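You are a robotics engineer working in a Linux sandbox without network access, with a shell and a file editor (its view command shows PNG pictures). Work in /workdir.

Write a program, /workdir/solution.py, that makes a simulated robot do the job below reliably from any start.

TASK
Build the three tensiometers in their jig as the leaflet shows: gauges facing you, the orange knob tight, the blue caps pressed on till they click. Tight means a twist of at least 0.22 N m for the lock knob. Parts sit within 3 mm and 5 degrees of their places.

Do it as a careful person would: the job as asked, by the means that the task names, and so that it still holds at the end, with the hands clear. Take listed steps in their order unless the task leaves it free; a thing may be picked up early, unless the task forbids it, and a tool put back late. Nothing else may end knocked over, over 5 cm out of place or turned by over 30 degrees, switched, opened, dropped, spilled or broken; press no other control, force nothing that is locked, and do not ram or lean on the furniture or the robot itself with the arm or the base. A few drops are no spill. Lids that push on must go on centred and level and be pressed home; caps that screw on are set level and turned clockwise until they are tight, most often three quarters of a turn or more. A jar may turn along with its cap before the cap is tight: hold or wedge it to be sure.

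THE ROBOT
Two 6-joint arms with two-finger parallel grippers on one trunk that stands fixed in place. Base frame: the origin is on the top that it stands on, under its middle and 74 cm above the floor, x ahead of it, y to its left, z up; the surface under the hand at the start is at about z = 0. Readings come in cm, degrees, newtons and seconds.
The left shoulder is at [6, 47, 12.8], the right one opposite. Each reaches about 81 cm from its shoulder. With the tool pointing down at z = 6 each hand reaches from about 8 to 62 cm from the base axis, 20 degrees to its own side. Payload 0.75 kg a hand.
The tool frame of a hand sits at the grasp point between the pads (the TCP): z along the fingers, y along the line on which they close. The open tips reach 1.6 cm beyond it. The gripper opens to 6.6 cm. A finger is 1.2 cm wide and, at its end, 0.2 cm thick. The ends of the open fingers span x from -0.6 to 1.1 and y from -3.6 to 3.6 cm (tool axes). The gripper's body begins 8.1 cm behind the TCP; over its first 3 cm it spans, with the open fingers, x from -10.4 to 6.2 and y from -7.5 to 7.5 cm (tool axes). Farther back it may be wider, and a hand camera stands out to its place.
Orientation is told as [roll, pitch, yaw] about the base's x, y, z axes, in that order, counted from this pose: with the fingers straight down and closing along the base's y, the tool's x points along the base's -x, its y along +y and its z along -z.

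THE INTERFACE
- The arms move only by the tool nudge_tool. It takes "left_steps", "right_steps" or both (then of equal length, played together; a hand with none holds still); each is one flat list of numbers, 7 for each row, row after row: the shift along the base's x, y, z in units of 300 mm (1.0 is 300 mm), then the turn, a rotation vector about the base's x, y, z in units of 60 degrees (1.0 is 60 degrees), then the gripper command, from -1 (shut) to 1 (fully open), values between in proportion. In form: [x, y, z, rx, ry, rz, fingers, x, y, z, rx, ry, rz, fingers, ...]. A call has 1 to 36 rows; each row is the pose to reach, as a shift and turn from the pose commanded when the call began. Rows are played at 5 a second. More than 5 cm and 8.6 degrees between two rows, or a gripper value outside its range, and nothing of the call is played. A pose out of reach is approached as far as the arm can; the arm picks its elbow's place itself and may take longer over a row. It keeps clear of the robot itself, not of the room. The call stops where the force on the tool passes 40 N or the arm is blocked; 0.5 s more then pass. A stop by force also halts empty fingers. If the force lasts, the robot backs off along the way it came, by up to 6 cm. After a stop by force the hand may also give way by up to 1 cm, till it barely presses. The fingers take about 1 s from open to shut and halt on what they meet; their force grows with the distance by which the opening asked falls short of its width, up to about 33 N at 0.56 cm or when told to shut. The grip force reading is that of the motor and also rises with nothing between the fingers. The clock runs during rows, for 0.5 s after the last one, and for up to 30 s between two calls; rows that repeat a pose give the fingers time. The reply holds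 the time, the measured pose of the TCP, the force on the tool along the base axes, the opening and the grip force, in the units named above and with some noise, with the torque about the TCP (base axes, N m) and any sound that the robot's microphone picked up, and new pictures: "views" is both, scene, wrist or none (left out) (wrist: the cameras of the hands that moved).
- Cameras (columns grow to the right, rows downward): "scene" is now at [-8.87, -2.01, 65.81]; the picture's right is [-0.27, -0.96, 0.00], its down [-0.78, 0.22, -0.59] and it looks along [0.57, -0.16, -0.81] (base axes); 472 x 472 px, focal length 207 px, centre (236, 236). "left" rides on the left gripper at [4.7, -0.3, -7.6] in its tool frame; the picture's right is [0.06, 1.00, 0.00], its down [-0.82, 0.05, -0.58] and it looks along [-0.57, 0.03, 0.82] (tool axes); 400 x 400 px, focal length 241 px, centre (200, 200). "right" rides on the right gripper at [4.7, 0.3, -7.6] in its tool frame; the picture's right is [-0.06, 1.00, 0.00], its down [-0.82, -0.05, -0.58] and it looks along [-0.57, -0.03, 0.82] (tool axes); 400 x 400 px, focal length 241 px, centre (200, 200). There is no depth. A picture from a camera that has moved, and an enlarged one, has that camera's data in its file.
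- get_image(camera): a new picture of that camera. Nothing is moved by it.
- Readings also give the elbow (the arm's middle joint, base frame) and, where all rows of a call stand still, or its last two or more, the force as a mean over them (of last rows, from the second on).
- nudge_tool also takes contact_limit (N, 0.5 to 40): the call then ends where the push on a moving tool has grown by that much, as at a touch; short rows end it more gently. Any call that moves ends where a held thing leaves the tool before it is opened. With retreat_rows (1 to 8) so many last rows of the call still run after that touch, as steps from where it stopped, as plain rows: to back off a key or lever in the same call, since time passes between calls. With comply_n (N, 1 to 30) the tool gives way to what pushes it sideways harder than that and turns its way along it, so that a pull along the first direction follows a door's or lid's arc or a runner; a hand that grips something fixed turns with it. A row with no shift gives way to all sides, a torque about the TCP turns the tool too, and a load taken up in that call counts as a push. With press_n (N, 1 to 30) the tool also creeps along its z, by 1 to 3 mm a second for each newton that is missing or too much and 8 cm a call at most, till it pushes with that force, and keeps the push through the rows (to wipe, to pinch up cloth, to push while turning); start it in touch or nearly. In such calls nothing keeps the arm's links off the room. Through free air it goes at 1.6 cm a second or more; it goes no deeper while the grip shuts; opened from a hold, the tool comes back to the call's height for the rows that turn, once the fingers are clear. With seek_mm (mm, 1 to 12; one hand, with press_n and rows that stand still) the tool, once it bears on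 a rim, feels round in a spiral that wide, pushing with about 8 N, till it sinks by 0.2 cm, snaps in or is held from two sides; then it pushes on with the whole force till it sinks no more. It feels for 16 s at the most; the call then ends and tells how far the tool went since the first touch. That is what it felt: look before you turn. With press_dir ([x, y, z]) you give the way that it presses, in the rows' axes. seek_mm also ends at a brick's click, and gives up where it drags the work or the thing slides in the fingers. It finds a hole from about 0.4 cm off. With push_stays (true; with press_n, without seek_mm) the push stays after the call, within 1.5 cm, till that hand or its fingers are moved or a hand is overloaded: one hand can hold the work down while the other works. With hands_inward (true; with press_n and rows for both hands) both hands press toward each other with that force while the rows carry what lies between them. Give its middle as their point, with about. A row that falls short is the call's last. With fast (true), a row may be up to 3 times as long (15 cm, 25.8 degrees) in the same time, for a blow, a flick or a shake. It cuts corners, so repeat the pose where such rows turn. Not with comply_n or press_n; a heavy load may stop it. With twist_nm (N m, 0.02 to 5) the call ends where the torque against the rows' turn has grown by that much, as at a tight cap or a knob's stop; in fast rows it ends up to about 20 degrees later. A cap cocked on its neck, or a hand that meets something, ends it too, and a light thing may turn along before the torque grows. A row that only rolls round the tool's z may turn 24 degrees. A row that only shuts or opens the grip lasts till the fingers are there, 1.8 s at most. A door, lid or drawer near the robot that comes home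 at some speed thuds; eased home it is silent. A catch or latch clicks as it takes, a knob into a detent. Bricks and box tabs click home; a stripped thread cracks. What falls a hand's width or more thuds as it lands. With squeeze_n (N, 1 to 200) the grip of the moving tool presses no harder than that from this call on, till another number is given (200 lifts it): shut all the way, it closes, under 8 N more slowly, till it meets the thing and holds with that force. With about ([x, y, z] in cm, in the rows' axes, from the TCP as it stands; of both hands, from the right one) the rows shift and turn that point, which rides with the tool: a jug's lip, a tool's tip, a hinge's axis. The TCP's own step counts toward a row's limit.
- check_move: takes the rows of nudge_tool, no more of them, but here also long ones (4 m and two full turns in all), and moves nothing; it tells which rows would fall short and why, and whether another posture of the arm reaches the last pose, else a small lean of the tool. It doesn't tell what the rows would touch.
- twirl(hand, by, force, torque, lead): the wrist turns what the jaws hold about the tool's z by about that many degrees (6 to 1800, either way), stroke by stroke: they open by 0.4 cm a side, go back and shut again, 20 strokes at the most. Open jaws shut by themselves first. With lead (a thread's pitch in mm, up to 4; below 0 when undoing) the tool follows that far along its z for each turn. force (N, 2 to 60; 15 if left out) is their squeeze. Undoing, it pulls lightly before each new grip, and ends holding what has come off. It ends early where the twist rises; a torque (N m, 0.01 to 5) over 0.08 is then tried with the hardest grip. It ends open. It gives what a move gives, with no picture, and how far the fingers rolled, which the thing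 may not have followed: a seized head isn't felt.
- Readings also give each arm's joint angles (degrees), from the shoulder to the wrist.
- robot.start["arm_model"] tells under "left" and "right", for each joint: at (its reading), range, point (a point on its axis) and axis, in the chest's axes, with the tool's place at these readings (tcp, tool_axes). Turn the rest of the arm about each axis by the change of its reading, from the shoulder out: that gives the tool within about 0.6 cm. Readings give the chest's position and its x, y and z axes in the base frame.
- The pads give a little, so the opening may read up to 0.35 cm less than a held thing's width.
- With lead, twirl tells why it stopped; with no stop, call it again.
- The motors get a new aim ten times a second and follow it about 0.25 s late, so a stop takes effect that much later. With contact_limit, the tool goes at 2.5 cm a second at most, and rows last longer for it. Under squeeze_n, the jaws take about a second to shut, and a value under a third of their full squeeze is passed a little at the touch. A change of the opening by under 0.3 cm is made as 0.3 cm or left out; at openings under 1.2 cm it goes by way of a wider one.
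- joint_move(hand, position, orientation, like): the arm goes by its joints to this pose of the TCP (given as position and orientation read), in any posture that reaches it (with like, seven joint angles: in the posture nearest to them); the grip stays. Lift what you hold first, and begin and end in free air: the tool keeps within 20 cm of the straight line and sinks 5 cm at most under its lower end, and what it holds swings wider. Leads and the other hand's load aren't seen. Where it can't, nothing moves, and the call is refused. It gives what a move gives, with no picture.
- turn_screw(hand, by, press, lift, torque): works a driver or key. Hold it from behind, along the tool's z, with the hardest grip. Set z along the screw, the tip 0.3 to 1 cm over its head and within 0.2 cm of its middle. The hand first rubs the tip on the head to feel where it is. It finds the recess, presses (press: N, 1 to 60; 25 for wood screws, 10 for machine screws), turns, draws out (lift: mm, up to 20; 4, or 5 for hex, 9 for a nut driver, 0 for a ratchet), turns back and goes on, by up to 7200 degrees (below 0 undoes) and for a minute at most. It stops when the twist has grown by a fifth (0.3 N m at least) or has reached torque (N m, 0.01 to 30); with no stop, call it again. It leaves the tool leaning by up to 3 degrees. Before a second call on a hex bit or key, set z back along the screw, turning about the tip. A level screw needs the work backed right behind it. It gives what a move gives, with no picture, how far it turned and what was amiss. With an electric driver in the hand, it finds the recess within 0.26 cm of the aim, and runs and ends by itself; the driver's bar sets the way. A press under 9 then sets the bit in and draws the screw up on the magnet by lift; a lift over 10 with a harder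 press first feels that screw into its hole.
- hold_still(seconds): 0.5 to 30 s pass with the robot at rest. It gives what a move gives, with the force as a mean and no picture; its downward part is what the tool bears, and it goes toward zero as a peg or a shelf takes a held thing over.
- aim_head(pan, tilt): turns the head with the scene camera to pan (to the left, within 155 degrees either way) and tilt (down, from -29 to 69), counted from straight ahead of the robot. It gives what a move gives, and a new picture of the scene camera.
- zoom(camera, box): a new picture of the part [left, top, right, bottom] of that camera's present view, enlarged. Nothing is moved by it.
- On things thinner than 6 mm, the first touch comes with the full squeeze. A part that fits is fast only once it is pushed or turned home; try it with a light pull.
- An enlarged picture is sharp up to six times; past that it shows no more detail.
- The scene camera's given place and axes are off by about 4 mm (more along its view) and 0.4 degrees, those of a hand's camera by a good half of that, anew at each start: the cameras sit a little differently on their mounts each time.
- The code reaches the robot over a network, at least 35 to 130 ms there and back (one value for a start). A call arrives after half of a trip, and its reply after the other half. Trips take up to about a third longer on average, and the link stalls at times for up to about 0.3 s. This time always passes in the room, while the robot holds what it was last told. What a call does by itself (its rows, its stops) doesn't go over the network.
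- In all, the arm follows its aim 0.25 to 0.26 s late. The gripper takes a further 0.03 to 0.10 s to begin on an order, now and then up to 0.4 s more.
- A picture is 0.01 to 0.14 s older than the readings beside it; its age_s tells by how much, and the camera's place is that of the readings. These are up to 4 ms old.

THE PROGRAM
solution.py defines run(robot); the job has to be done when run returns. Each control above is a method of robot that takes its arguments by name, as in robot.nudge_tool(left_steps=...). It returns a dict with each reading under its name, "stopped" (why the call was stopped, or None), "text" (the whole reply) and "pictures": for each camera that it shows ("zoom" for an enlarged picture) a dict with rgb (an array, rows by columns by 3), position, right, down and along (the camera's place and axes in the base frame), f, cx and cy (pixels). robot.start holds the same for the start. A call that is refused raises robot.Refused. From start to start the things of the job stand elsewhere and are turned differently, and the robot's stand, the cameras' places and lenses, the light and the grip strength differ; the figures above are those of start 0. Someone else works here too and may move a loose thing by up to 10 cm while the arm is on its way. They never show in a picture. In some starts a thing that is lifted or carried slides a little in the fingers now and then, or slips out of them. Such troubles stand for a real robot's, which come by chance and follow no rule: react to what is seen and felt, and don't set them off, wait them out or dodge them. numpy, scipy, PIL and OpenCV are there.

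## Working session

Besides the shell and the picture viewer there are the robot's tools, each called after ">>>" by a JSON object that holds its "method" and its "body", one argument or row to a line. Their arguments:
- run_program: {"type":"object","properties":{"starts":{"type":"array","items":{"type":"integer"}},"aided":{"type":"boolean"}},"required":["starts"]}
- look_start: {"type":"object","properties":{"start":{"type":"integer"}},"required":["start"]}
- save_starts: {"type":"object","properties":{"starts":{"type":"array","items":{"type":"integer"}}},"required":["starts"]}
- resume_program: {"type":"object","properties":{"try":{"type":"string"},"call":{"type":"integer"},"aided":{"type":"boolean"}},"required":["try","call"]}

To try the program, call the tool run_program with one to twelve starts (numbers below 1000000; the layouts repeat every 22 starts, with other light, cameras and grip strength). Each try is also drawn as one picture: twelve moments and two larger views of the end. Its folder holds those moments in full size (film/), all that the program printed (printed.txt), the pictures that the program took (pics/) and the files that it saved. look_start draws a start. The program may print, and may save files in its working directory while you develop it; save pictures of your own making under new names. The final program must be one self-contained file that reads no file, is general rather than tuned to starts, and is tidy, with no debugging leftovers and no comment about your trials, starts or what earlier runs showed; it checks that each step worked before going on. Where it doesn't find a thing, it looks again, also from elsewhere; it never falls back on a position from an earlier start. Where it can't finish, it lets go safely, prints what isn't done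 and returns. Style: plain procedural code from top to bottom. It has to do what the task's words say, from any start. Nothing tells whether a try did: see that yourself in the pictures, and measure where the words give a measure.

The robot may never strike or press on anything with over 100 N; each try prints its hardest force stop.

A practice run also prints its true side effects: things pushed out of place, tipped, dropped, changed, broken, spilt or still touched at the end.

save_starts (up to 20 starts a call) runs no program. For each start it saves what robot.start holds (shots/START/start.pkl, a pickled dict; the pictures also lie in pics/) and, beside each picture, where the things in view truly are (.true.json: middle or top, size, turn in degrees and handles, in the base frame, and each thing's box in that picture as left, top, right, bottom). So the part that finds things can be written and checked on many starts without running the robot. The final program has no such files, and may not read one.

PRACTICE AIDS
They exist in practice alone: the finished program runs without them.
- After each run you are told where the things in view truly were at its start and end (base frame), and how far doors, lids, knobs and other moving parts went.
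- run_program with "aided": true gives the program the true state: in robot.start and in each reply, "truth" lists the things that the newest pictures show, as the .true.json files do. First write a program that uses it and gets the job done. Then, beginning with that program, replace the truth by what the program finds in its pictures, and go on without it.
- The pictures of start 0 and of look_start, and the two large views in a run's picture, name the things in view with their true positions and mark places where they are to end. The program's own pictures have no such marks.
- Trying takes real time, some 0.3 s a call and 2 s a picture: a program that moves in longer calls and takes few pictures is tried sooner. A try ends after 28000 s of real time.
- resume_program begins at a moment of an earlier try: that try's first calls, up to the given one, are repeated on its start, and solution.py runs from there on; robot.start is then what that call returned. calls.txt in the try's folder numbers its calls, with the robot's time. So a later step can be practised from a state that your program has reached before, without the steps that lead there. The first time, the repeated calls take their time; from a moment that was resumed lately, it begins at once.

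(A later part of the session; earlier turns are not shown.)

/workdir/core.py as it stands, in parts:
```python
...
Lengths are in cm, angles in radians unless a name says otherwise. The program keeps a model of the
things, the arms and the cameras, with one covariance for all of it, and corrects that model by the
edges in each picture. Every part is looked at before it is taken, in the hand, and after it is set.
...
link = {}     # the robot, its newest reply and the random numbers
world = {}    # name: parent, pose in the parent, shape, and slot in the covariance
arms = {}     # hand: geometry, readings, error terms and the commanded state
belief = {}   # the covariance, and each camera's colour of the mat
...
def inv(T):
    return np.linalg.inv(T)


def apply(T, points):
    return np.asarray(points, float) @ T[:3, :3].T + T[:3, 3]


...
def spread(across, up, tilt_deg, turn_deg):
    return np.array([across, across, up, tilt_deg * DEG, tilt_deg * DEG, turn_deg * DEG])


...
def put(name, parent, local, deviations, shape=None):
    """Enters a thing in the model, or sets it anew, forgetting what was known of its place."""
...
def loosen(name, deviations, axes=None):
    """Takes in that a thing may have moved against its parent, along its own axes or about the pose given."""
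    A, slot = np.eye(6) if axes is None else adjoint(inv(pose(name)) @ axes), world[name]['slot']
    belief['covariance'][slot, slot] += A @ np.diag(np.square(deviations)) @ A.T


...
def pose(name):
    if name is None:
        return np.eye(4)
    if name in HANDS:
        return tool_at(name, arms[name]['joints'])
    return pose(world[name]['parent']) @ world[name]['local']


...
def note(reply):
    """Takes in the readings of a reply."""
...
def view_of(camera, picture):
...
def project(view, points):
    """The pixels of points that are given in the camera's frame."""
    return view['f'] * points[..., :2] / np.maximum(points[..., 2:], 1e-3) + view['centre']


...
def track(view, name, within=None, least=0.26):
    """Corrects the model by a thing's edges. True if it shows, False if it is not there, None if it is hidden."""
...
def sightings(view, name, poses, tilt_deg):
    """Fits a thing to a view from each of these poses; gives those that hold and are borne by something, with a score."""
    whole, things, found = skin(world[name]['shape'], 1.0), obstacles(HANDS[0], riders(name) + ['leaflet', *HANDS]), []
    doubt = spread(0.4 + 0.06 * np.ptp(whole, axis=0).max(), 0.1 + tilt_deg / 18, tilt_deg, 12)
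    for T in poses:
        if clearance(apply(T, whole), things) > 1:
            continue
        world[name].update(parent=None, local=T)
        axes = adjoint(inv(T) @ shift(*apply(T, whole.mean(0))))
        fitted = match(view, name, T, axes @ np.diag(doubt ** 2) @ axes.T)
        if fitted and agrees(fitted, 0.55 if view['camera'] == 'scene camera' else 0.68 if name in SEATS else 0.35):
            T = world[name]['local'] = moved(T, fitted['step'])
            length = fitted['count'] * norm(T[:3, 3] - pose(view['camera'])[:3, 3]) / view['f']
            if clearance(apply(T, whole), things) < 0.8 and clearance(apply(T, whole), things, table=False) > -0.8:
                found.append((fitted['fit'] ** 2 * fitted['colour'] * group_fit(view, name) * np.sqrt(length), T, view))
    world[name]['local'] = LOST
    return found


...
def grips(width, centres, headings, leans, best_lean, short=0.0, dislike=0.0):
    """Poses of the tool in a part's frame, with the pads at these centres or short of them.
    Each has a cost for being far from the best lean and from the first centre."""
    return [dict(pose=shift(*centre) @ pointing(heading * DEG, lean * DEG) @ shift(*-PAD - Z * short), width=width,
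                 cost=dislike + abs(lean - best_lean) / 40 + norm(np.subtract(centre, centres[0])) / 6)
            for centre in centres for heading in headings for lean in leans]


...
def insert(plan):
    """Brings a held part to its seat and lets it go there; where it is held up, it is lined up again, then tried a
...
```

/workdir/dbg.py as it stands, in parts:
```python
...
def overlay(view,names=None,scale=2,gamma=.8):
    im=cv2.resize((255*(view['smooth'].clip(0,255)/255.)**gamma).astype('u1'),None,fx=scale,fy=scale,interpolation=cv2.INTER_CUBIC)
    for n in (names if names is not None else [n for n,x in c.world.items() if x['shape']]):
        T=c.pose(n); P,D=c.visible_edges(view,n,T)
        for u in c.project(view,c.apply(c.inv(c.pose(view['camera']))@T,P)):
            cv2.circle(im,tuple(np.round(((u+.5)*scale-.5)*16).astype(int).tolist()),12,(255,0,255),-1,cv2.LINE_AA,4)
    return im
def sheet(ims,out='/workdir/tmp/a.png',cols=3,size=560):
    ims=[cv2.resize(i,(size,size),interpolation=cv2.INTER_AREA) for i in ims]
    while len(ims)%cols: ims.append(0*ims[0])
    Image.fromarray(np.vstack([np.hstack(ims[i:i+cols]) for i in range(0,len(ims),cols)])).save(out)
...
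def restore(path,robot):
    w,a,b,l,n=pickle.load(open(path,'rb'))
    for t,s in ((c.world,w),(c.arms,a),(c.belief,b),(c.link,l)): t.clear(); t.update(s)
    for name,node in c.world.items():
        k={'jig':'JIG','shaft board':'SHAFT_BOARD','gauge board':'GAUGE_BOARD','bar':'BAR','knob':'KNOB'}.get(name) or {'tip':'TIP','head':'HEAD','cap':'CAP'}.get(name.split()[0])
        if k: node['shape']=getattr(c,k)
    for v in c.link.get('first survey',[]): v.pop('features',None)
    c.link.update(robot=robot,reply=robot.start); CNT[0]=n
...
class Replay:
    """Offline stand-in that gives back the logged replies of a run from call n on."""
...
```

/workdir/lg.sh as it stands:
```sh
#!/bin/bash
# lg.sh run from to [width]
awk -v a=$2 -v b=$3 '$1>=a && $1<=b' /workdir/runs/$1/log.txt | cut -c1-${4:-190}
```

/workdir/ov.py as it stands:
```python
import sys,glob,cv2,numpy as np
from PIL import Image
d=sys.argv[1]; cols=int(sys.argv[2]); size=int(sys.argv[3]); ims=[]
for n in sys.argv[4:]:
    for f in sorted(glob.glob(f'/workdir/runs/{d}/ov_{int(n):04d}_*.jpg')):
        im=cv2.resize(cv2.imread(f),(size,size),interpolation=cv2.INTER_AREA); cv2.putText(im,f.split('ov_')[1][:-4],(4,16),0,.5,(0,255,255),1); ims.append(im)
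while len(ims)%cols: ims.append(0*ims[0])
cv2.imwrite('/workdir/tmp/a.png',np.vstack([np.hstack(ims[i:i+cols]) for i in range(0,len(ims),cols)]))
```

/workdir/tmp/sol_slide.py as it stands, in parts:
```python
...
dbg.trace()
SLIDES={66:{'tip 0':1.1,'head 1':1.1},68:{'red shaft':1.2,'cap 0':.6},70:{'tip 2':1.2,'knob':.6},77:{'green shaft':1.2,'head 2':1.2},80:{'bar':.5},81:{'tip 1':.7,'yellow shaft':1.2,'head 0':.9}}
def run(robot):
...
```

View /workdir/tmp/a.png

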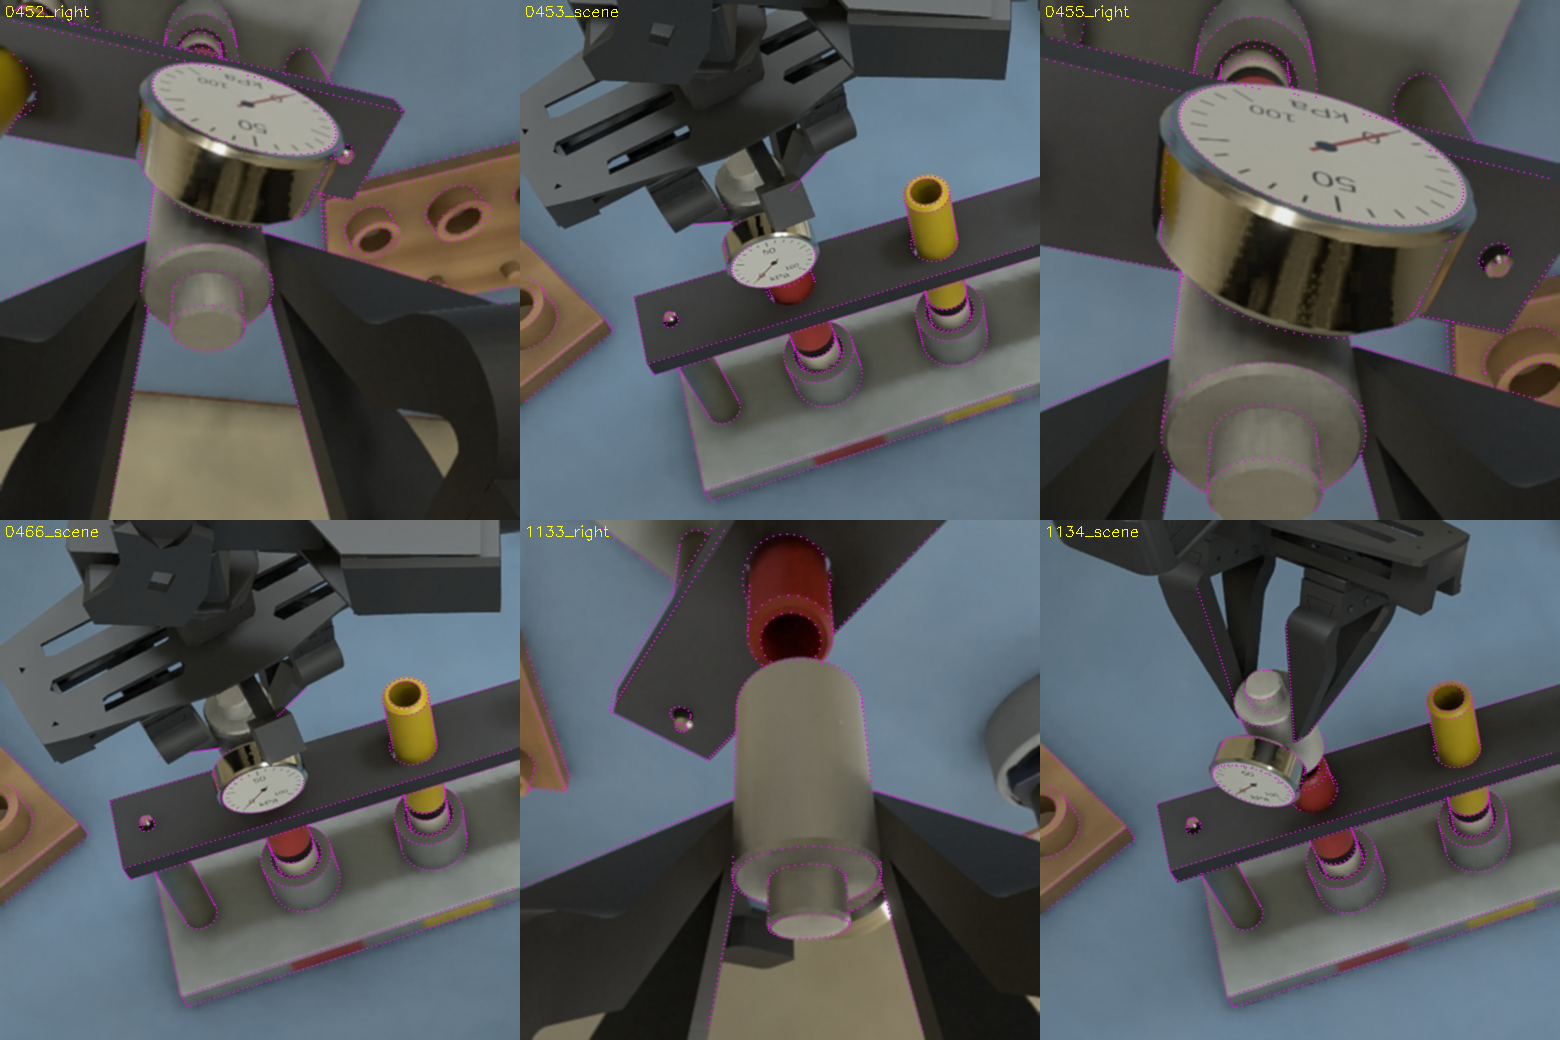

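```bash
cd /workdir && cp core.py tmp/core_042.py && cat > tmp/t85.py <<'E'
import sys; sys.path.insert(0,'/workdir')
import pickle, glob, os, numpy as np, dbg, core as c
cp='/workdir/runs/042_start85/cp_knob.pkl'
R=dbg.Replay('042_start85',281); dbg.restore(cp,R)
def show(tag):
    J=c.inv(c.pose('jig'))
    for n in ('red shaft','bar'):
        T=J@c.pose(n); sl=c.world[n]['slot']; print(tag,n,T[:3,3],'top',c.apply(T,(0,0,7.5)),'sd',np.sqrt(np.diag(c.belief['covariance'][sl,sl]))*[1,1,1,57,57,57])
show('after bar')
R.n=451; c.note(R.L[451]['r'])
c.loosen('red shaft',c.spread(.08,.03,1,1))
c.put('head 0','right',c.inv(c.grips(3.0,[c.Z*3.5],[15],[15],15)[0]['pose']),c.spread(.2,.2,3,3))
v=c.view_of('right',dbg.pic(R.files[452])); [c.track(v,n) for n in ('jig','head 0')]
v=c.view_of('scene',dbg.pic(R.files[453])); c.track(v,'jig'); 
import copy; st=copy.deepcopy((c.world,c.belief,c.arms)); ims=[]
def crop(im):
    u=c.project(v,c.apply(c.inv(c.pose('scene camera'))@c.pose('red shaft'),np.array([0,0,2.5])))*4; u=u.astype(int); return im[u[1]-220:u[1]+220,u[0]-220:u[0]+220]
ims.append(crop(dbg.overlay(v,['red shaft'],4)))
for seed in range(6):
    w,b,a=copy.deepcopy(st); c.world.update(w); c.belief.update(b); c.arms.update(a); c.link['random']=np.random.default_rng(seed)
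    m0=c.match
    def match(*a): f=m0(*a); print('  fit %.2f n %d'%(f['fit'],f['count']),f['step']*[1,1,1,57,57,57]); return f
    c.match=match; c.track(v,'red shaft'); c.match=m0
    T=c.inv(c.pose('jig'))@c.pose('red shaft'); print(seed,T[:3,3],'top',c.apply(T,(0,0,7.5)))
    if seed<2: ims.append(crop(dbg.overlay(v,['red shaft'],4)))
dbg.sheet(ims,size=440)
E
OMP_NUM_THREADS=1 python3 tmp/t85.py
```

```text
after bar red shaft [0.  7.5 6.6] top [-0.   7.5 14.1] sd [0.08 0.08 0.04 0.7  0.7  0.  ]
after bar bar [ 0.11  0.08 10.45] top [ 0.1   0.08 17.95] sd [0.02 0.02 0.03 0.18 0.43 0.12]
  fit 0.82 n 31 [ 0.07 -0.    0.01 -0.35  0.15  0.  ]
0 [0.07 7.5  6.61] top [ 0.09  7.54 14.11]
  fit 0.83 n 38 [ 0.1  -0.   -0.01 -0.11 -1.93 -0.03]
1 [0.08 7.5  6.61] top [-0.17  7.51 14.1 ]
  fit 0.84 n 31 [ 0.1  -0.01 -0.01 -0.2  -1.89  0.  ]
2 [0.08 7.49 6.61] top [-0.16  7.52 14.1 ]
  fit 0.83 n 35 [ 0.09 -0.   -0.01 -0.22 -1.73  0.  ]
3 [0.08 7.49 6.61] top [-0.14  7.52 14.1 ]
  fit 0.85 n 30 [ 0.07 -0.    0.01 -0.49  0.1  -0.  ]
4 [0.07 7.5  6.61] top [ 0.08  7.56 14.11]
  fit 0.85 n 34 [ 0.09 -0.   -0.01 -0.12 -1.73 -0.01]
5 [0.08 7.5  6.61] top [-0.14  7.51 14.1 ]
```

View /workdir/tmp/a.png

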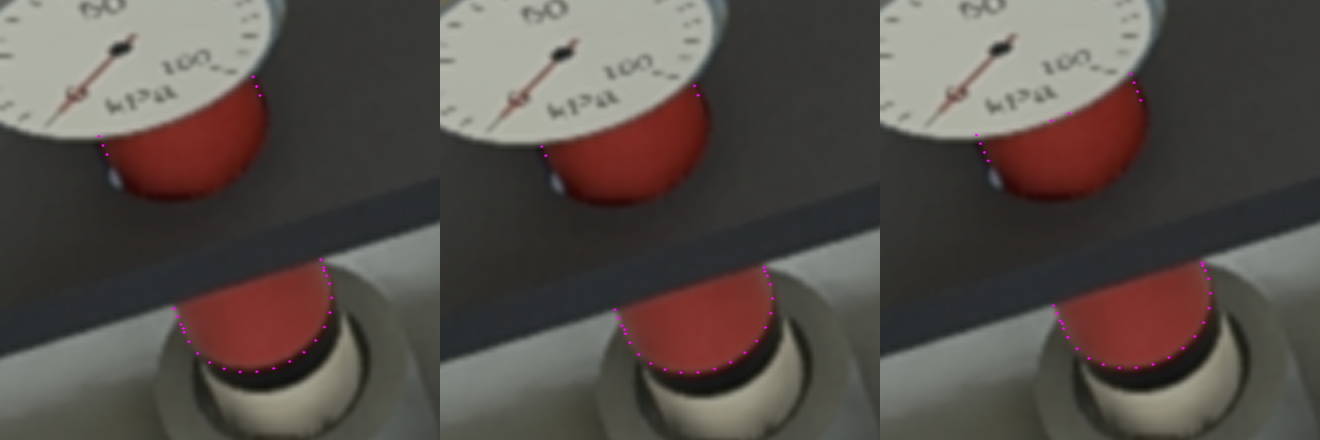

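```bash
cd /workdir && ./lg.sh 042_start66 186 203 170; echo; ./lg.sh 042_start77 45 60 170; for p in "66 39" "66 528" "68 138" "68 577" "70 98" "70 264" "77 654" "81 70" "81 443"; do set -- $p; ./lg.sh 042_start$1 $2 $(($2+14)) 150 | grep "SLIDE\|look [lr]" | head -3 | tr '\n' ' '; echo; done; for r in runs/042_*; do echo "$r $(grep -h ' LOWER' $r/log.txt | awk '$NF>0.8' | cut -d' ' -f3- | head -5 | tr '\n' ' ')"; done
```

```text
186 fingers left 4.00 3.96 0.00
187 travel left True t 346.20 q [ -63.   36.   75.   43.  106. -128.] miss [-0.05 -0.1   0.1 ]
188 look left shaft board ? | green shaft + 0.89,1.00 d0.33 
189   move l  miss [-0.04  0.09  0.06] 0.3deg push None F [0.7, -0.9, 2.0]  gap 3.96
190 look left shaft board ? | green shaft + 0.86,1.00 d0.01 
191   move l  miss [ 0.04 -0.07 -0.07] 0.3deg push None F [0.9, -1.6, 2.4]  gap 3.96
192 fingers left 0 2.05 33.20
192 TAKE ['green shaft'] True
193   move l  miss [ 0.04  0.06 -0.16] 0.5deg push 0.00 F [0.2, 0.5, -3.2] h -1.83 gap 2.05
193 LIFT ['green shaft'] True
195 travel left True t 362.80 q [-72.  51.  38.  16.  36. -20.] miss [-0.21 -0.05 -0.13]
196 look left jig + 0.69,1.00 d0.06 | tip 2 ? | green shaft + 0.77,0.99 d0.57 
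197 look scene jig + 0.76,0.99 d0.01 | tip 2 + 0.91,1.00 d0.02 | green shaft ? 
198   move l  miss [0.04 0.06 0.2 ] 0.5deg push None F [-4.7, 12.8, -2.6] h 2.60 gap 2.05
199   move l  miss [-0.01 -0.19  0.32] 0.7deg push None F [-1.6, 0.6, 1.2] h 2.72 gap 2.05
199 LINE_UP ['green shaft'] False
200 look left jig + 0.78,1.00 d0.06 | tip 2 ? | green shaft + 0.75,0.99 d0.04 
201 look scene jig + 0.75,0.99 d0.00 | tip 2 ? | green shaft ? 
202   move l  miss [-0.02 -0.17  0.28] 0.5deg push None F [-0.2, -3.1, 2.6] h 2.68 gap 2.05
203   move l  miss [-0.06  0.25 -0.35] 0.8deg push None F [-1.8, 4.5, 0.1] h 2.05 gap 2.05

45 look scene jig + 0.79,0.97 d0.01 | tip 0 ? 
46   move l  miss [ 0.1  -0.04  0.23] 0.2deg push None F [1.0, -1.1, 1.5] h 4.13 gap 2.07
47   move l  miss [ 0.12  0.1  -0.04] 0.1deg push None F [0.7, -1.8, 2.2] h 3.86 gap 2.07
48 look left jig + 0.75,0.95 d0.06 | tip 0 + 0.87,1.00 d0.01 
49   move l  miss [-0.06  0.    0.14] 0.4deg push None F [1.9, -1.1, 2.6] h 3.44 gap 2.07
50   move l  miss [-0.04  0.16 -0.09] 0.2deg push None F [-2.6, 8.2, -2.1] h 3.21 gap 2.07
51   move l  miss [-0.11  0.05 -0.06] 0.3deg push None F [-4.7, 9.2, -1.8] h 3.24 gap 2.07
52   move l  miss [ 0.21 -0.42  0.49] 1.0deg push None F [3.5, -5.3, -0.6] h 3.79 gap 2.07
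53   move l  miss [-0.09 -0.01 -0.01] 0.2deg push None F [5.1, -8.7, 0.4] h 3.29 gap 2.07
54   move l  miss [-0.06  0.03 -0.16] 0.2deg push None F [1.3, -4.1, -1.1] h 3.14 gap 2.07
55   move l  miss [ 0.1   0.21 -0.1 ] 0.5deg push None F [-0.6, 1.3, -3.5] h 3.20 gap 2.07
56   move l  miss [ 0.07 -0.23  0.4 ] 0.4deg push None F [0.0, -1.7, -1.9] h 3.70 gap 2.07
56 LINE_UP ['tip 0'] False
57 look left jig + 0.79,0.95 d0.02 | tip 0 + 0.83,1.00 d0.01 
58 look scene jig + 0.80,0.98 d0.01 | tip 0 ? 
59   move l  miss [-0.1   0.08 -0.32] 0.2deg push None F [2.6, -4.5, -1.8] h 3.58 gap 2.07
60   move l  miss [-0.06  0.09 -0.12] 0.3deg push None F [-0.6, 1.0, -3.6] h 3.78 gap 2.07
39 look left shaft board + 0.75,0.90 d0.01 | tip 0 + 0.83,1.00 d0.02  39 SLIDE tip 0 1.10 45 look left jig + 0.74,0.95 d0.06 | tip 0 + 0.78,1.00 d1.04  
528 look right gauge board + 0.95,0.96 d0.02 | head 1 + 0.71,0.95 d0.01  528 SLIDE head 1 1.10 535 look right jig + 0.77,0.91 d0.05 | yellow shaft ? | head 1 + 0.71,0.88 d1.10  
138 look left shaft board + 0.99,0.91 d0.00 | red shaft + 0.91,1.00 d0.01  138 SLIDE red shaft 1.20 143 look left jig + 0.85,0.86 d0.08 | tip 0 + 0.55,1.00 d0.02 | red shaft + 0.89,0.78 d1.04  
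577 look right cap 0 + 0.79,1.00 d0.02  577 SLIDE cap 0 0.60 583 look right jig + 0.76,1.00 d0.03 | head 0 + 0.75,0.88 d0.04 | cap 0 + 0.76,1.00 d0.67  
98 look right shaft board + 0.76,0.94 d0.04 | tip 2 + 0.82,1.00 d0.00  98 SLIDE tip 2 1.20 105 look right jig + 0.76,0.94 d0.06 | tip 2 + 0.46,1.00 d0.96  
264 look right knob + 0.63,0.97 d0.07  264 SLIDE knob 0.60 269 look right jig + 0.74,1.00 d0.07 | knob + 0.49,0.96 d0.61  
654 look right gauge board + 0.98,0.91 d0.03 | head 2 + 0.76,0.90 d0.01  654 SLIDE head 2 1.20 660 look right jig + 0.92,1.00 d0.04 | green shaft ? | head 2 + 0.62,0.88 d1.02  
70 look left shaft board + 0.81,0.97 d0.03 | tip 1 + 0.83,1.00 d0.03  70 SLIDE tip 1 0.70 75 look left jig + 0.72,0.93 d0.10 | tip 1 + 0.81,1.00 d0.76  
443 look right gauge board + 0.95,0.87 d0.05 | head 0 + 0.76,0.80 d0.06  443 SLIDE head 0 0.90 448 look right jig + 0.45,1.00 d0.15 | red shaft ? | head 0 + 0.73,0.91 d0.79  
runs/042_start66 ['knob'] 1.32 
runs/042_start68 
runs/042_start70 
runs/042_start77 ['yellow shaft'] 1.55 ['yellow shaft'] 1.56 ['yellow shaft'] 1.56 ['yellow shaft'] 1.61 ['yellow shaft'] 1.54 
runs/042_start78 
runs/042_start80 ['green shaft'] 1.60 ['green shaft'] 1.54 
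runs/042_start81 
runs/042_start82 
runs/042_start83 
runs/042_start84 
runs/042_start85 ['head 0'] 1.58 ['head 0'] 1.60 ['head 0'] 1.61 ['head 0'] 1.60 ['head 0'] 1.56 
runs/042_start87 ['red shaft'] 1.43 
```

```bash
cd /workdir && grep "CHECKPOINT" runs/042_start77/log.txt | head -7 | tr '\n' ' '; awk '/CHECKPOINT yellow/{f=1} /CHECKPOINT green/{f=0} f' runs/042_start77/log.txt | cut -c1-150 | grep -v "LINE_UP\|LIFT" | head -130 | awk '/  move.*None/{last=$0; next} {if(last){print last; last=""} print}'
```

```text
34 CHECKPOINT tip 0 34 83 CHECKPOINT tip 1 83 119 CHECKPOINT tip 2 119 154 CHECKPOINT red shaft 154 180 CHECKPOINT yellow shaft 180 323 CHECKPOINT green shaft 323 353 CHECKPOINT bar 353 180 CHECKPOINT yellow shaft 180
180 PLAN yellow shaft left at [37.62 16.51  1.55] tilt 0 (head -11 lean 45 z 10.7) (head -61 lean 45 z 15.7) spin 0 w 2.20
181 fingers left 4.00 3.96 0.00
182 travel left True t 302.40 q [-57.  12. 107.  52.  40. -86.] miss [ 0.07  0.1  -0.03]
183 look left shaft board ? | green shaft ? | yellow shaft + 0.92,0.99 d0.09 
184   move l  miss [-0.1  -0.    0.16] 0.3deg push None F [1.2, -0.2, 2.8]  gap 3.96
185 look left shaft board + 0.99,1.00 d0.01 | yellow shaft + 0.90,1.00 d0.01 
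190   move l  miss [-0.08  0.01 -0.09] 0.2deg push None F [-3.1, 4.5, 1.2]  gap 3.96
191 fingers left 0 2.05 33.20
191 TAKE ['yellow shaft'] True
192   move l  miss [ 0.22  0.04 -0.1 ] 0.5deg push 0.00 F [0.3, -1.2, -4.5] h -1.70 gap 2.05
193 travel left True t 318.90 q [-69.  40.  53.   8.  42. -16.] miss [ 0.17 -0.12  0.25]
194 look left jig + 0.84,0.85 d0.09 | tip 1 ? | yellow shaft + 0.85,0.94 d0.13 
195 look scene jig + 0.81,0.96 d0.01 | tip 1 + 0.85,1.00 d0.05 | yellow shaft ? 
196   move l  miss [ 0.01 -0.02  0.11] 0.3deg push None F [1.6, -1.8, 2.4] h 2.51 gap 2.05
197 look left jig + 0.80,1.00 d0.04 | tip 1 ? | yellow shaft + 0.96,0.92 d0.03 
201   move l  miss [-0.03  0.04 -0.06] 0.2deg push None F [2.1, -5.2, -1.4] h 1.74 gap 2.05
202   move l  miss [ 0.11 -0.28  0.2 ] 0.5deg push 0.00 F [0.4, 0.3, 4.7] h 1.60 gap 2.05
203   move l  miss [ 0.14 -0.27  0.34] 0.6deg push 0.00 F [4.5, -9.3, 2.4] h 1.59 gap 2.05
204   move l  miss [ 0.09 -0.13  0.35] 0.7deg push 2.50 F [2.0, -8.5, 3.5] h 1.59 gap 2.05
205   move l  miss [ 0.08 -0.09  0.34] 0.4deg push 5.83 F [-3.8, 7.3, 3.5] h 1.57 gap 2.05
206   move l  miss [ 0.14 -0.21  0.33] 0.6deg push 8.00 F [0.0, -1.3, 10.0] h 1.55 gap 2.05
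207 LOWER ['yellow shaft'] 1.55
208   move l  miss [ 0.2   0.14 -0.26] 0.5deg push 0.00 F [-1.1, 0.9, -3.7] h 2.49 gap 2.05
209 look left jig + 0.84,0.93 d0.03 | tip 1 ? | yellow shaft + 0.82,0.92 d0.02 
210 look scene jig + 0.81,0.97 d0.01 | tip 1 + 0.86,1.00 d0.03 | yellow shaft ? 
211   move l  miss [ 0.14  0.14 -0.14] 0.4deg push None F [2.8, -6.3, -0.3] h 2.26 gap 2.05
212 look left jig + 0.83,1.00 d0.05 | tip 1 ? | yellow shaft + 0.96,0.92 d0.03 
220   move l  miss [ 0.08 -0.05  0.14] 0.3deg push None F [-1.0, 4.8, -0.2] h 1.94 gap 2.05
221   move l  miss [ 0.16 -0.05  0.02] 0.5deg push 0.00 F [-1.9, 0.9, 2.6] h 1.61 gap 2.05
222   move l  miss [ 0.11 -0.11  0.35] 0.6deg push 0.00 F [1.3, -2.9, 6.2] h 1.61 gap 2.05
223   move l  miss [ 0.1  -0.07  0.34] 0.4deg push 2.50 F [-2.6, 5.8, 1.5] h 1.60 gap 2.05
224   move l  miss [ 0.14 -0.09  0.34] 0.5deg push 5.83 F [-0.9, 1.1, 8.3] h 1.59 gap 2.05
225   move l  miss [ 0.   -0.08  0.32] 0.4deg push 8.00 F [-2.1, 3.8, 8.2] h 1.56 gap 2.05
226 LOWER ['yellow shaft'] 1.56
227   move l  miss [-0.2   0.05 -0.28] 0.5deg push 0.00 F [0.1, -0.4, -3.5] h 2.50 gap 2.05
228 look left jig + 0.83,0.93 d0.05 | tip 1 ? | yellow shaft + 0.89,0.93 d0.11 
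229 look scene jig + 0.81,0.97 d0.01 | tip 1 + 0.86,1.00 d0.01 | yellow shaft ? 
230   move l  miss [-0.01 -0.14  0.03] 0.2deg push None F [2.8, -9.5, -0.4] h 2.43 gap 2.05
231 look left jig + 0.71,0.80 d0.13 | tip 1 ? | yellow shaft + 0.96,0.92 d0.01 
237   move l  miss [0.12 0.01 0.18] 0.2deg push None F [-0.4, 0.1, 1.3] h 1.98 gap 2.05
238   move l  miss [ 0.01  0.02 -0.02] 0.2deg push 0.00 F [-0.3, 1.1, 3.3] h 1.61 gap 2.05
239   move l  miss [ 0.06 -0.12  0.33] 0.6deg push 0.00 F [1.1, -1.9, 4.6] h 1.59 gap 2.05
240   move l  miss [ 0.09 -0.06  0.34] 0.5deg push 2.50 F [-2.6, 7.5, 2.7] h 1.58 gap 2.05
241   move l  miss [ 0.1  -0.18  0.32] 0.8deg push 5.83 F [0.2, -5.3, 11.0] h 1.55 gap 2.05
242   move l  miss [-0.03 -0.14  0.35] 0.6deg push 8.00 F [-3.7, 7.2, 6.3] h 1.56 gap 2.05
243 LOWER ['yellow shaft'] 1.56
244   move l  miss [ 0.02  0.21 -0.5 ] 0.6deg push 0.00 F [0.0, -1.0, -3.6] h 2.23 gap 2.05
245 look left jig + 0.82,1.00 d0.06 | tip 1 ? | yellow shaft + 0.83,0.93 d0.10 
246 look scene jig + 0.81,0.97 d0.01 | tip 1 + 0.83,1.00 d0.04 | yellow shaft ? 
249   move l  miss [-0.04 -0.17 -0.01] 0.4deg push None F [1.7, -4.2, -1.6] h 2.39 gap 2.05
250 look left jig + 0.84,1.00 d0.05 | tip 1 ? | yellow shaft + 0.95,0.92 d0.03 
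258   move l  miss [-0.01 -0.07 -0.04] 0.4deg push None F [2.6, -5.6, -0.5] h 1.76 gap 2.05
259   move l  miss [-0.06 -0.13  0.2 ] 0.3deg push 0.00 F [0.3, -0.4, 3.6] h 1.61 gap 2.05
260   move l  miss [ 0.01 -0.12  0.35] 0.5deg push 0.00 F [-0.3, 0.3, 2.3] h 1.61 gap 2.05
261   move l  miss [ 0.01 -0.1   0.34] 0.4deg push 2.50 F [-1.7, 0.7, 5.0] h 1.60 gap 2.05
262   move l  miss [-0.   -0.15  0.34] 0.4deg push 5.83 F [-0.6, -0.5, 7.8] h 1.59 gap 2.05
263   move l  miss [ 0.01 -0.14  0.37] 0.4deg push 8.00 F [-1.4, 0.9, 8.3] h 1.61 gap 2.05
264 LOWER ['yellow shaft'] 1.61
265   move l  miss [-0.02  0.16 -0.27] 0.5deg push 0.00 F [-1.0, -1.0, -4.0] h 2.46 gap 2.05
266 look left jig + 0.84,0.93 d0.02 | tip 1 ? | yellow shaft + 0.86,0.92 d0.04 
267 look scene jig + 0.81,0.97 d0.01 | tip 1 + 0.87,1.00 d0.03 | yellow shaft ? 
268   move l  miss [ 0.02  0.07 -0.1 ] 0.4deg push None F [4.7, -9.5, 0.9] h 2.30 gap 2.05
269 look left jig + 0.82,1.00 d0.03 | tip 1 ? | yellow shaft + 0.96,0.93 d0.02 
277   move l  miss [ 0.07 -0.08  0.22] 0.1deg push None F [2.7, -8.1, -0.2] h 2.02 gap 2.05
278   move l  miss [0.23 0.03 0.18] 0.3deg push 0.00 F [3.5, -9.1, 0.4] h 1.85 gap 2.05
279   move l  miss [ 0.23 -0.16  0.21] 0.6deg push 0.00 F [1.0, -1.1, 3.0] h 1.71 gap 2.05
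280   move l  miss [ 0.27 -0.23  0.22] 0.6deg push 0.00 F [1.7, -2.6, 4.7] h 1.58 gap 2.05
281   move l  miss [0.14 0.   0.36] 0.5deg push 0.00 F [4.0, -8.6, 1.1] h 1.59 gap 2.05
282   move l  miss [ 0.06 -0.01  0.34] 0.4deg push 2.50 F [-0.8, 2.2, 2.6] h 1.58 gap 2.05
283   move l  miss [ 0.13 -0.12  0.33] 0.5deg push 5.83 F [-1.4, 3.4, 4.0] h 1.57 gap 2.05
284   move l  miss [ 0.09 -0.26  0.33] 0.7deg push 8.00 F [0.4, -0.4, 11.2] h 1.54 gap 2.05
285 LOWER ['yellow shaft'] 1.54
286   move l  miss [-0.17  0.01 -0.4 ] 0.5deg push 0.00 F [0.1, -1.0, -4.3] h 2.32 gap 2.05
287 look left jig + 0.84,0.91 d0.03 | tip 1 ? | yellow shaft + 0.87,0.93 d0.08 
288 look scene jig + 0.81,0.97 d0.01 | tip 1 + 0.90,1.00 d0.02 | yellow shaft ? 
289   move l  miss [-0.15 -0.12 -0.13] 0.7deg push None F [3.5, -10.9, 0.9] h 2.27 gap 2.05
290 look left jig + 0.82,1.00 d0.02 | tip 1 ? | yellow shaft + 0.95,0.93 d0.02 
296   move l  miss [ 0.01  0.03 -0.  ] 0.3deg push None F [1.3, -3.4, -1.5] h 1.80 gap 2.05
297   move l  miss [ 0.07 -0.1   0.24] 0.3deg push 0.00 F [0.1, -0.5, 2.0] h 1.69 gap 2.05
298   move l  miss [ 0.1  -0.19  0.24] 0.4deg push 2.50 F [3.4, -8.4, 1.6] h 1.58 gap 2.05
299   move l  miss [ 0.09 -0.23  0.35] 0.8deg push 5.83 F [2.5, -7.2, 5.2] h 1.57 gap 2.05
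300   move l  miss [-0.11 -0.17  0.33] 0.5deg push 8.00 F [-1.4, 3.2, 8.3] h 1.56 gap 2.05
301 LOWER ['yellow shaft'] 1.56
302   move l  miss [ 0.01 -0.13 -0.14] 0.2deg push 0.00 F [0.1, 0.5, -3.9] h 2.59 gap 2.05
303 look left jig + 0.82,0.91 d0.03 | tip 1 ? | yellow shaft + 0.86,0.96 d0.03 
304 look scene jig + 0.81,0.97 d0.01 | tip 1 + 0.87,1.00 d0.05 | yellow shaft ? 
305   move l  miss [ 0.04 -0.11 -0.13] 0.1deg push None F [-3.0, 6.6, -0.8] h 2.27 gap 2.05
306 look left jig + 0.82,1.00 d0.03 | tip 1 ? | yellow shaft + 0.96,0.92 d0.03 
```

```bash
cd /workdir && python3 ov.py 042_start77 3 520 194 195 197 212 306 308; ./lg.sh 042_start77 306 323 150;  for r in runs/04[12]_*; do echo "$r $(grep -h 'PLAN.*shaft' $r/log.txt | head -3 | sed 's/.*PLAN \(.\).* shaft \(.\).*(head \(-*[0-9]*\) lean \([0-9]*\) z \([0-9.]*\)) spin.*/\1 \2 \3\/\4 z\5;/' | tr '\n' ' ') $(grep -h ' LOWER.*shaft' $r/log.txt | awk '$NF>0.8' | cut -d' ' -f3 | tr '\n' ' ')"; done
```

```text
306 look left jig + 0.82,1.00 d0.03 | tip 1 ? | yellow shaft + 0.96,0.92 d0.03 
307   move l  miss [ 0.06 -0.24  0.49] 0.5deg push None F [3.5, -6.4, 0.8] h 2.29 gap 2.05
308   move l  miss [ 0.04 -0.1   0.13] 0.3deg push None F [3.7, -9.1, 0.6] h 1.93 gap 2.05
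309   move l  miss [-0.   -0.05 -0.01] 0.2deg push None F [3.9, -7.5, 0.1] h 1.79 gap 2.05
309 LINE_UP ['yellow shaft'] True
310   move l  miss [-0.22  0.07 -0.09] 0.4deg push 0.00 F [-2.0, 2.4, 1.1] h 1.36 gap 2.05
311   move l  miss [-0.    0.06  0.1 ] 0.2deg push 0.00 F [0.2, -1.2, 3.0] h 1.11 gap 2.05
312   move l  miss [-0.04  0.17 -0.  ] 0.3deg push 0.00 F [-0.5, 0.9, 1.1] h 0.76 gap 2.05
313   move l  miss [-0.07  0.11  0.23] 0.3deg push 0.00 F [0.3, 0.1, 3.1] h 0.39 gap 2.05
314   move l  miss [-0.02 -0.01  0.28] 0.1deg push 0.00 F [-1.5, 2.5, 3.4] h 0.14 gap 2.05
315   move l  miss [-0.   -0.09  0.27] 0.2deg push 0.00 F [0.0, -2.0, 5.1] h 0.13 gap 2.05
316   move l  miss [-0.   -0.12  0.24] 0.3deg push 2.50 F [0.2, -0.9, 7.2] h 0.10 gap 2.05
317   move l  miss [ 0.01 -0.15  0.19] 0.5deg push 5.83 F [-1.5, 2.6, 5.8] h 0.05 gap 2.05
318 LOWER ['yellow shaft'] 0.05
319   move l  miss [0.08 0.02 0.03] 0.4deg push 0.00 F [4.1, -10.4, 0.6] h 0.12 gap 2.05
320 fingers left 4.00 4.05 0.10
321   move l  miss [ 0.04  0.15 -0.41] 0.5deg push None F [-0.7, -0.1, -3.3]  gap 4.05
321 INSERT ['yellow shaft'] True
322 look left jig + 0.81,0.89 d0.03 | yellow shaft + 0.89,0.97 d0.16 
323 look scene jig + 0.80,0.97 d0.01 | yellow shaft + 0.97,0.91 d0.02 
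323 CHECK ['left', 'yellow shaft'] True
323 FIT yellow shaft True [-0.12  0.04  0.03 -0.22 -0.04  0.6 ] t 452.00
323 CHECKPOINT green shaft 323
323 PLAN green shaft left at [33.51 28.26  1.57] tilt 0 (head -145 lean 57 z 12.6) (head -60 lean 57 z 17.6) spin 0 w 2.20
runs/041_start45  
runs/041_start47 r l -60/30 z13.7; y r 45/30 z11.9; g l -60/57 z17.6;  
runs/041_start49 r l -75/30 z13.7; y l -75/45 z15.7; g l -75/57 z17.6;  
runs/041_start50 r l -60/30 z13.7; 152 PLAN red shaft left at [33.15  9.28  2.64] tilt 90 (head 53 lean 16 z 3.8) RELAY [24.84 23.18  1.1 ] (head -120 lean -0 z 2.3) spin 0 w 2.20 r l -91/68 z11.8;  
runs/041_start51 r r 46/30 z13.7; y r 31/30 z11.9; g r 16/30 z11.9;  
runs/041_start52 r r 45/30 z13.8; y r 45/30 z12.0; g r 15/30 z12.0;  
runs/041_start53 r l -75/45 z13.7; y r 45/30 z11.9; g r 165/57 z11.8;  
runs/041_start54 r l -60/30 z13.7; y l -75/30 z13.7; y l -105/30 z13.7;  
runs/041_start56 r l -60/30 z13.8; y r 30/30 z11.9; g r 165/68 z11.7;  
runs/041_start57 r r 45/30 z13.7; y r 15/30 z11.9; g r 15/30 z11.9;  
runs/041_start64 r r 15/45 z13.7; y r 30/30 z12.0; g r 165/57 z11.8;  
runs/041_start65 r l -59/30 z13.7; y l -59/15 z11.9; g l -59/45 z17.7;  
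runs/042_start66 r l -60/30 z13.8; y r 45/30 z12.0; g l -60/57 z17.6;  
runs/042_start68 r l -59/30 z13.7; y l -59/45 z15.7; g l -59/57 z17.6;  
runs/042_start70 r r 45/30 z13.7; y r 15/30 z11.9; g r 15/30 z12.0;  
runs/042_start77 r l -60/30 z13.7; y l -61/45 z15.7; g l -60/57 z17.6;  ['yellow ['yellow ['yellow ['yellow ['yellow ['yellow 
runs/042_start78 r l -75/30 z13.8; y r 60/30 z12.1; g r 165/68 z11.7;  
runs/042_start80 r l -60/30 z13.7; y l -60/45 z15.7; g l -60/57 z17.6;  ['green ['green 
runs/042_start81 r l -60/30 z13.7; y l -60/45 z15.7; g l -60/57 z17.7;  
runs/042_start82 r l -61/30 z13.7; y l -61/45 z15.7; g l -76/57 z17.6;  
runs/042_start83 r l -60/30 z13.7; y r 45/30 z11.9; g l -60/57 z17.6;  
runs/042_start84 r l -75/15 z13.7; y l -75/30 z13.7; g l -75/45 z17.7;  
runs/042_start85 r l -59/30 z13.7; y l -74/30 z13.7; g l -74/45 z17.7;  
runs/042_start87 r l -59/30 z13.7; y l -59/15 z11.9; g l -59/45 z17.7;  ['red 
```

View /workdir/tmp/a.png

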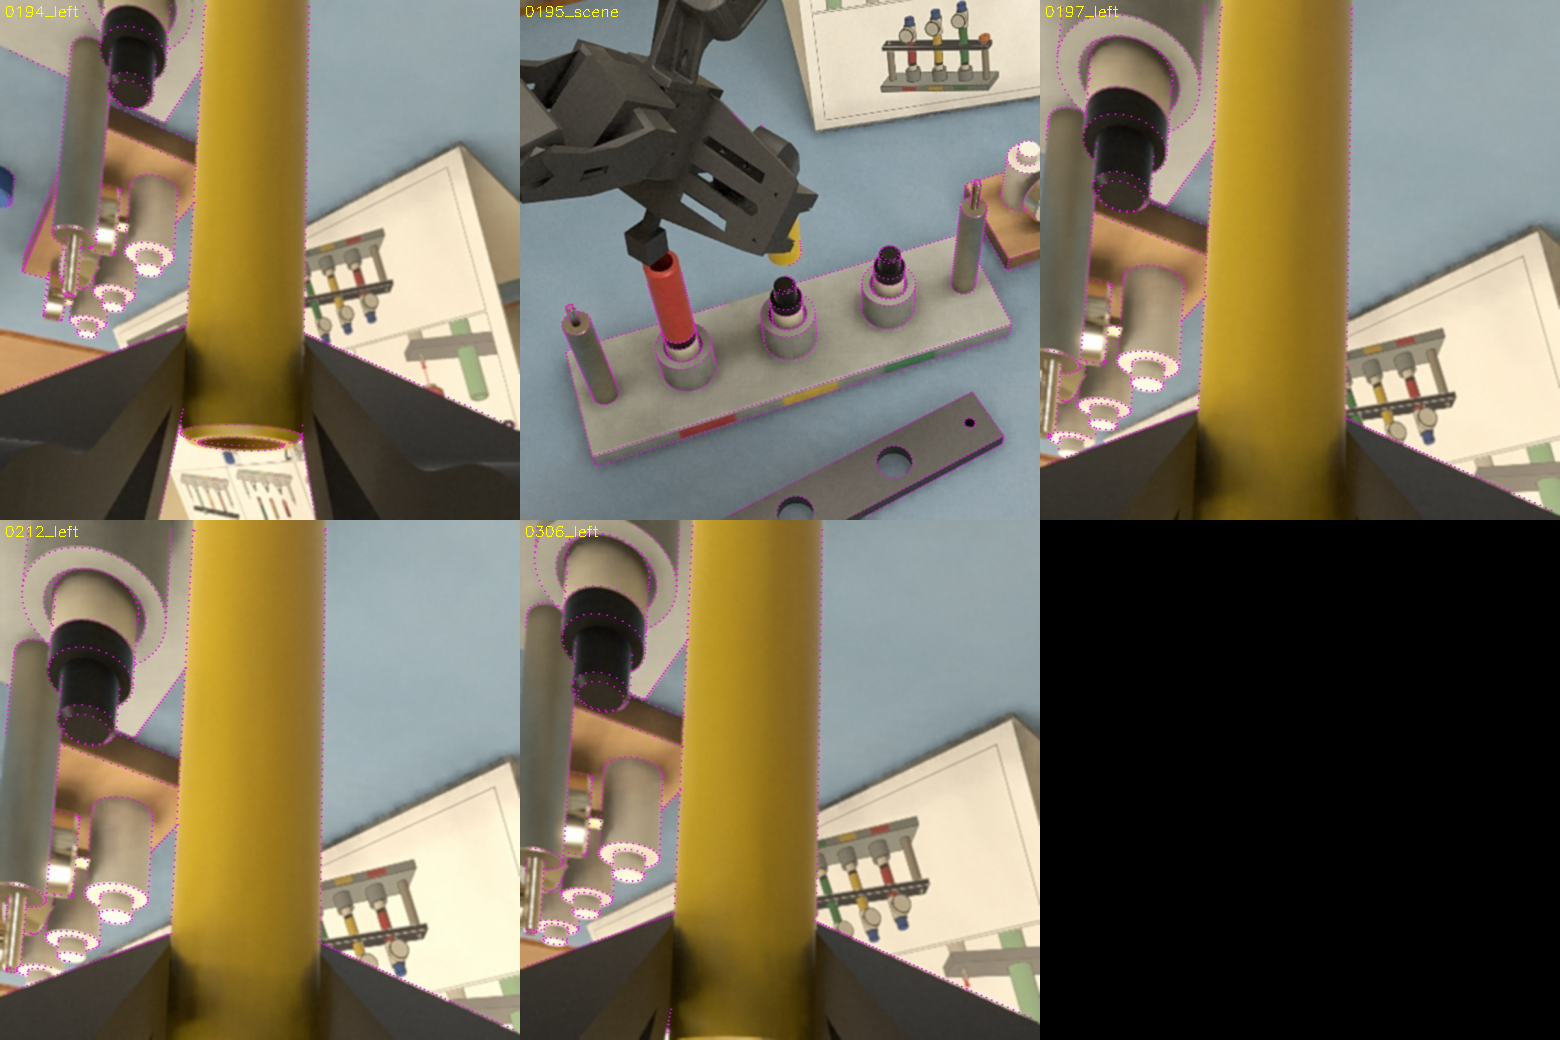

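```bash
cd /workdir && python3 - <<'E'
import glob,re,numpy as np
np.set_printoptions(precision=2,suppress=True)
D={};Lw={}
for f in glob.glob('runs/04[12]_*/log.txt'):
    for l in open(f):
        m=re.match(r"\d+ FIT (.*) True \[(.*)\]",l)
        if m: D.setdefault([w for w in m.group(1).split() if w in('tip','shaft','bar','knob','head','cap')][0],[]).append([float(x) for x in m.group(2).split()])
        m=re.match(r"\d+ LOWER \['(.*)'\] (.*)",l)
        if m and float(m.group(2))<.8: Lw.setdefault([w for w in m.group(1).split() if w in('tip','shaft','bar','knob','head','cap')][0],[]).append(float(m.group(2)))
for k,v in D.items():
    v=np.array(v); print(k,len(v),'mean',v.mean(0)[:5],'sd',v.std(0)[:5],'z range',v[:,2].min(),v[:,2].max(),'| lower',np.percentile(Lw[k],[0,10,50,90,100]))
E
```

```text
tip 71 mean [ 0.02 -0.01 -0.03  0.   -0.1 ] sd [0.04 0.03 0.03 0.12 0.12] z range -0.09 0.12 | lower [-0.13 -0.07 -0.01  0.05  0.3 ]
shaft 68 mean [-0.02 -0.01  0.02 -0.12 -0.19] sd [0.05 0.05 0.03 0.24 0.2 ] z range -0.07 0.13 | lower [-0.1  -0.02  0.04  0.07  0.14]
bar 22 mean [ 0.04 -0.    0.    0.01 -0.03] sd [0.06 0.06 0.04 0.07 0.24] z range -0.07 0.1 | lower [-0.08 -0.05  0.03  0.05  0.08]
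knob 20 mean [-0.01 -0.02  0.56  0.13 -0.35] sd [0.04 0.03 0.04 0.61 0.72] z range 0.49 0.65 | lower [0.36 0.4  0.46 0.52 0.58]
head 58 mean [-0.08 -0.    0.01  0.03 -3.37] sd [0.08 0.05 0.04 0.4  0.56] z range -0.06 0.21 | lower [-0.1  -0.07 -0.01  0.06  0.52]
cap 54 mean [-0.02  0.01  0.03  0.17 -4.08] sd [0.04 0.05 0.02 0.43 0.67] z range -0.05 0.07 | lower [-0.22 -0.13 -0.09 -0.03  0.  ]
```

```bash
cd /workdir && ls && wc -l src/*.py core.py && cat build.py && cat tmp/sol_full.py && cat tmp/sol_slide.py
```

```text
__pycache__
build.py
core.py
dbg.py
dev.py
lg.sh
ov.py
pics
runs
shots
solution.py
src
start0
tile.py
tmp
vis.py
   182 src/a_base.py
    61 src/b_things.py
   205 src/c_model.py
   220 src/d_see.py
   174 src/e_find.py
   237 src/f_move.py
   199 src/g_plan.py
   493 src/h_job.py
  1771 core.py
  3542 total
import glob
open('/workdir/core.py','w').write(''.join(open(f).read() for f in sorted(glob.glob('/workdir/src/[a-z]_*.py'))))
import sys; sys.path.insert(0, '/workdir')
import dbg, core as c
dbg.trace()
def run(robot):
    try:
        c.run(dbg.Rec(robot))
    finally:
        dbg.dump()
import sys; sys.path.insert(0, '/workdir')
import os, dbg, core as c
dbg.trace()
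SLIDES={66:{'tip 0':1.1,'head 1':1.1},68:{'red shaft':1.2,'cap 0':.6},70:{'tip 2':1.2,'knob':.6},77:{'green shaft':1.2,'head 2':1.2},80:{'bar':.5},81:{'tip 1':.7,'yellow shaft':1.2,'head 0':.9}}
def run(robot):
    k=int(os.getcwd().split('start')[-1])
    dbg.slider(SLIDES.get(k,{}))
    try:
        c.run(dbg.Rec(robot))
    except dbg.Enough:
        print('call limit')
    finally:
        dbg.dump()
```

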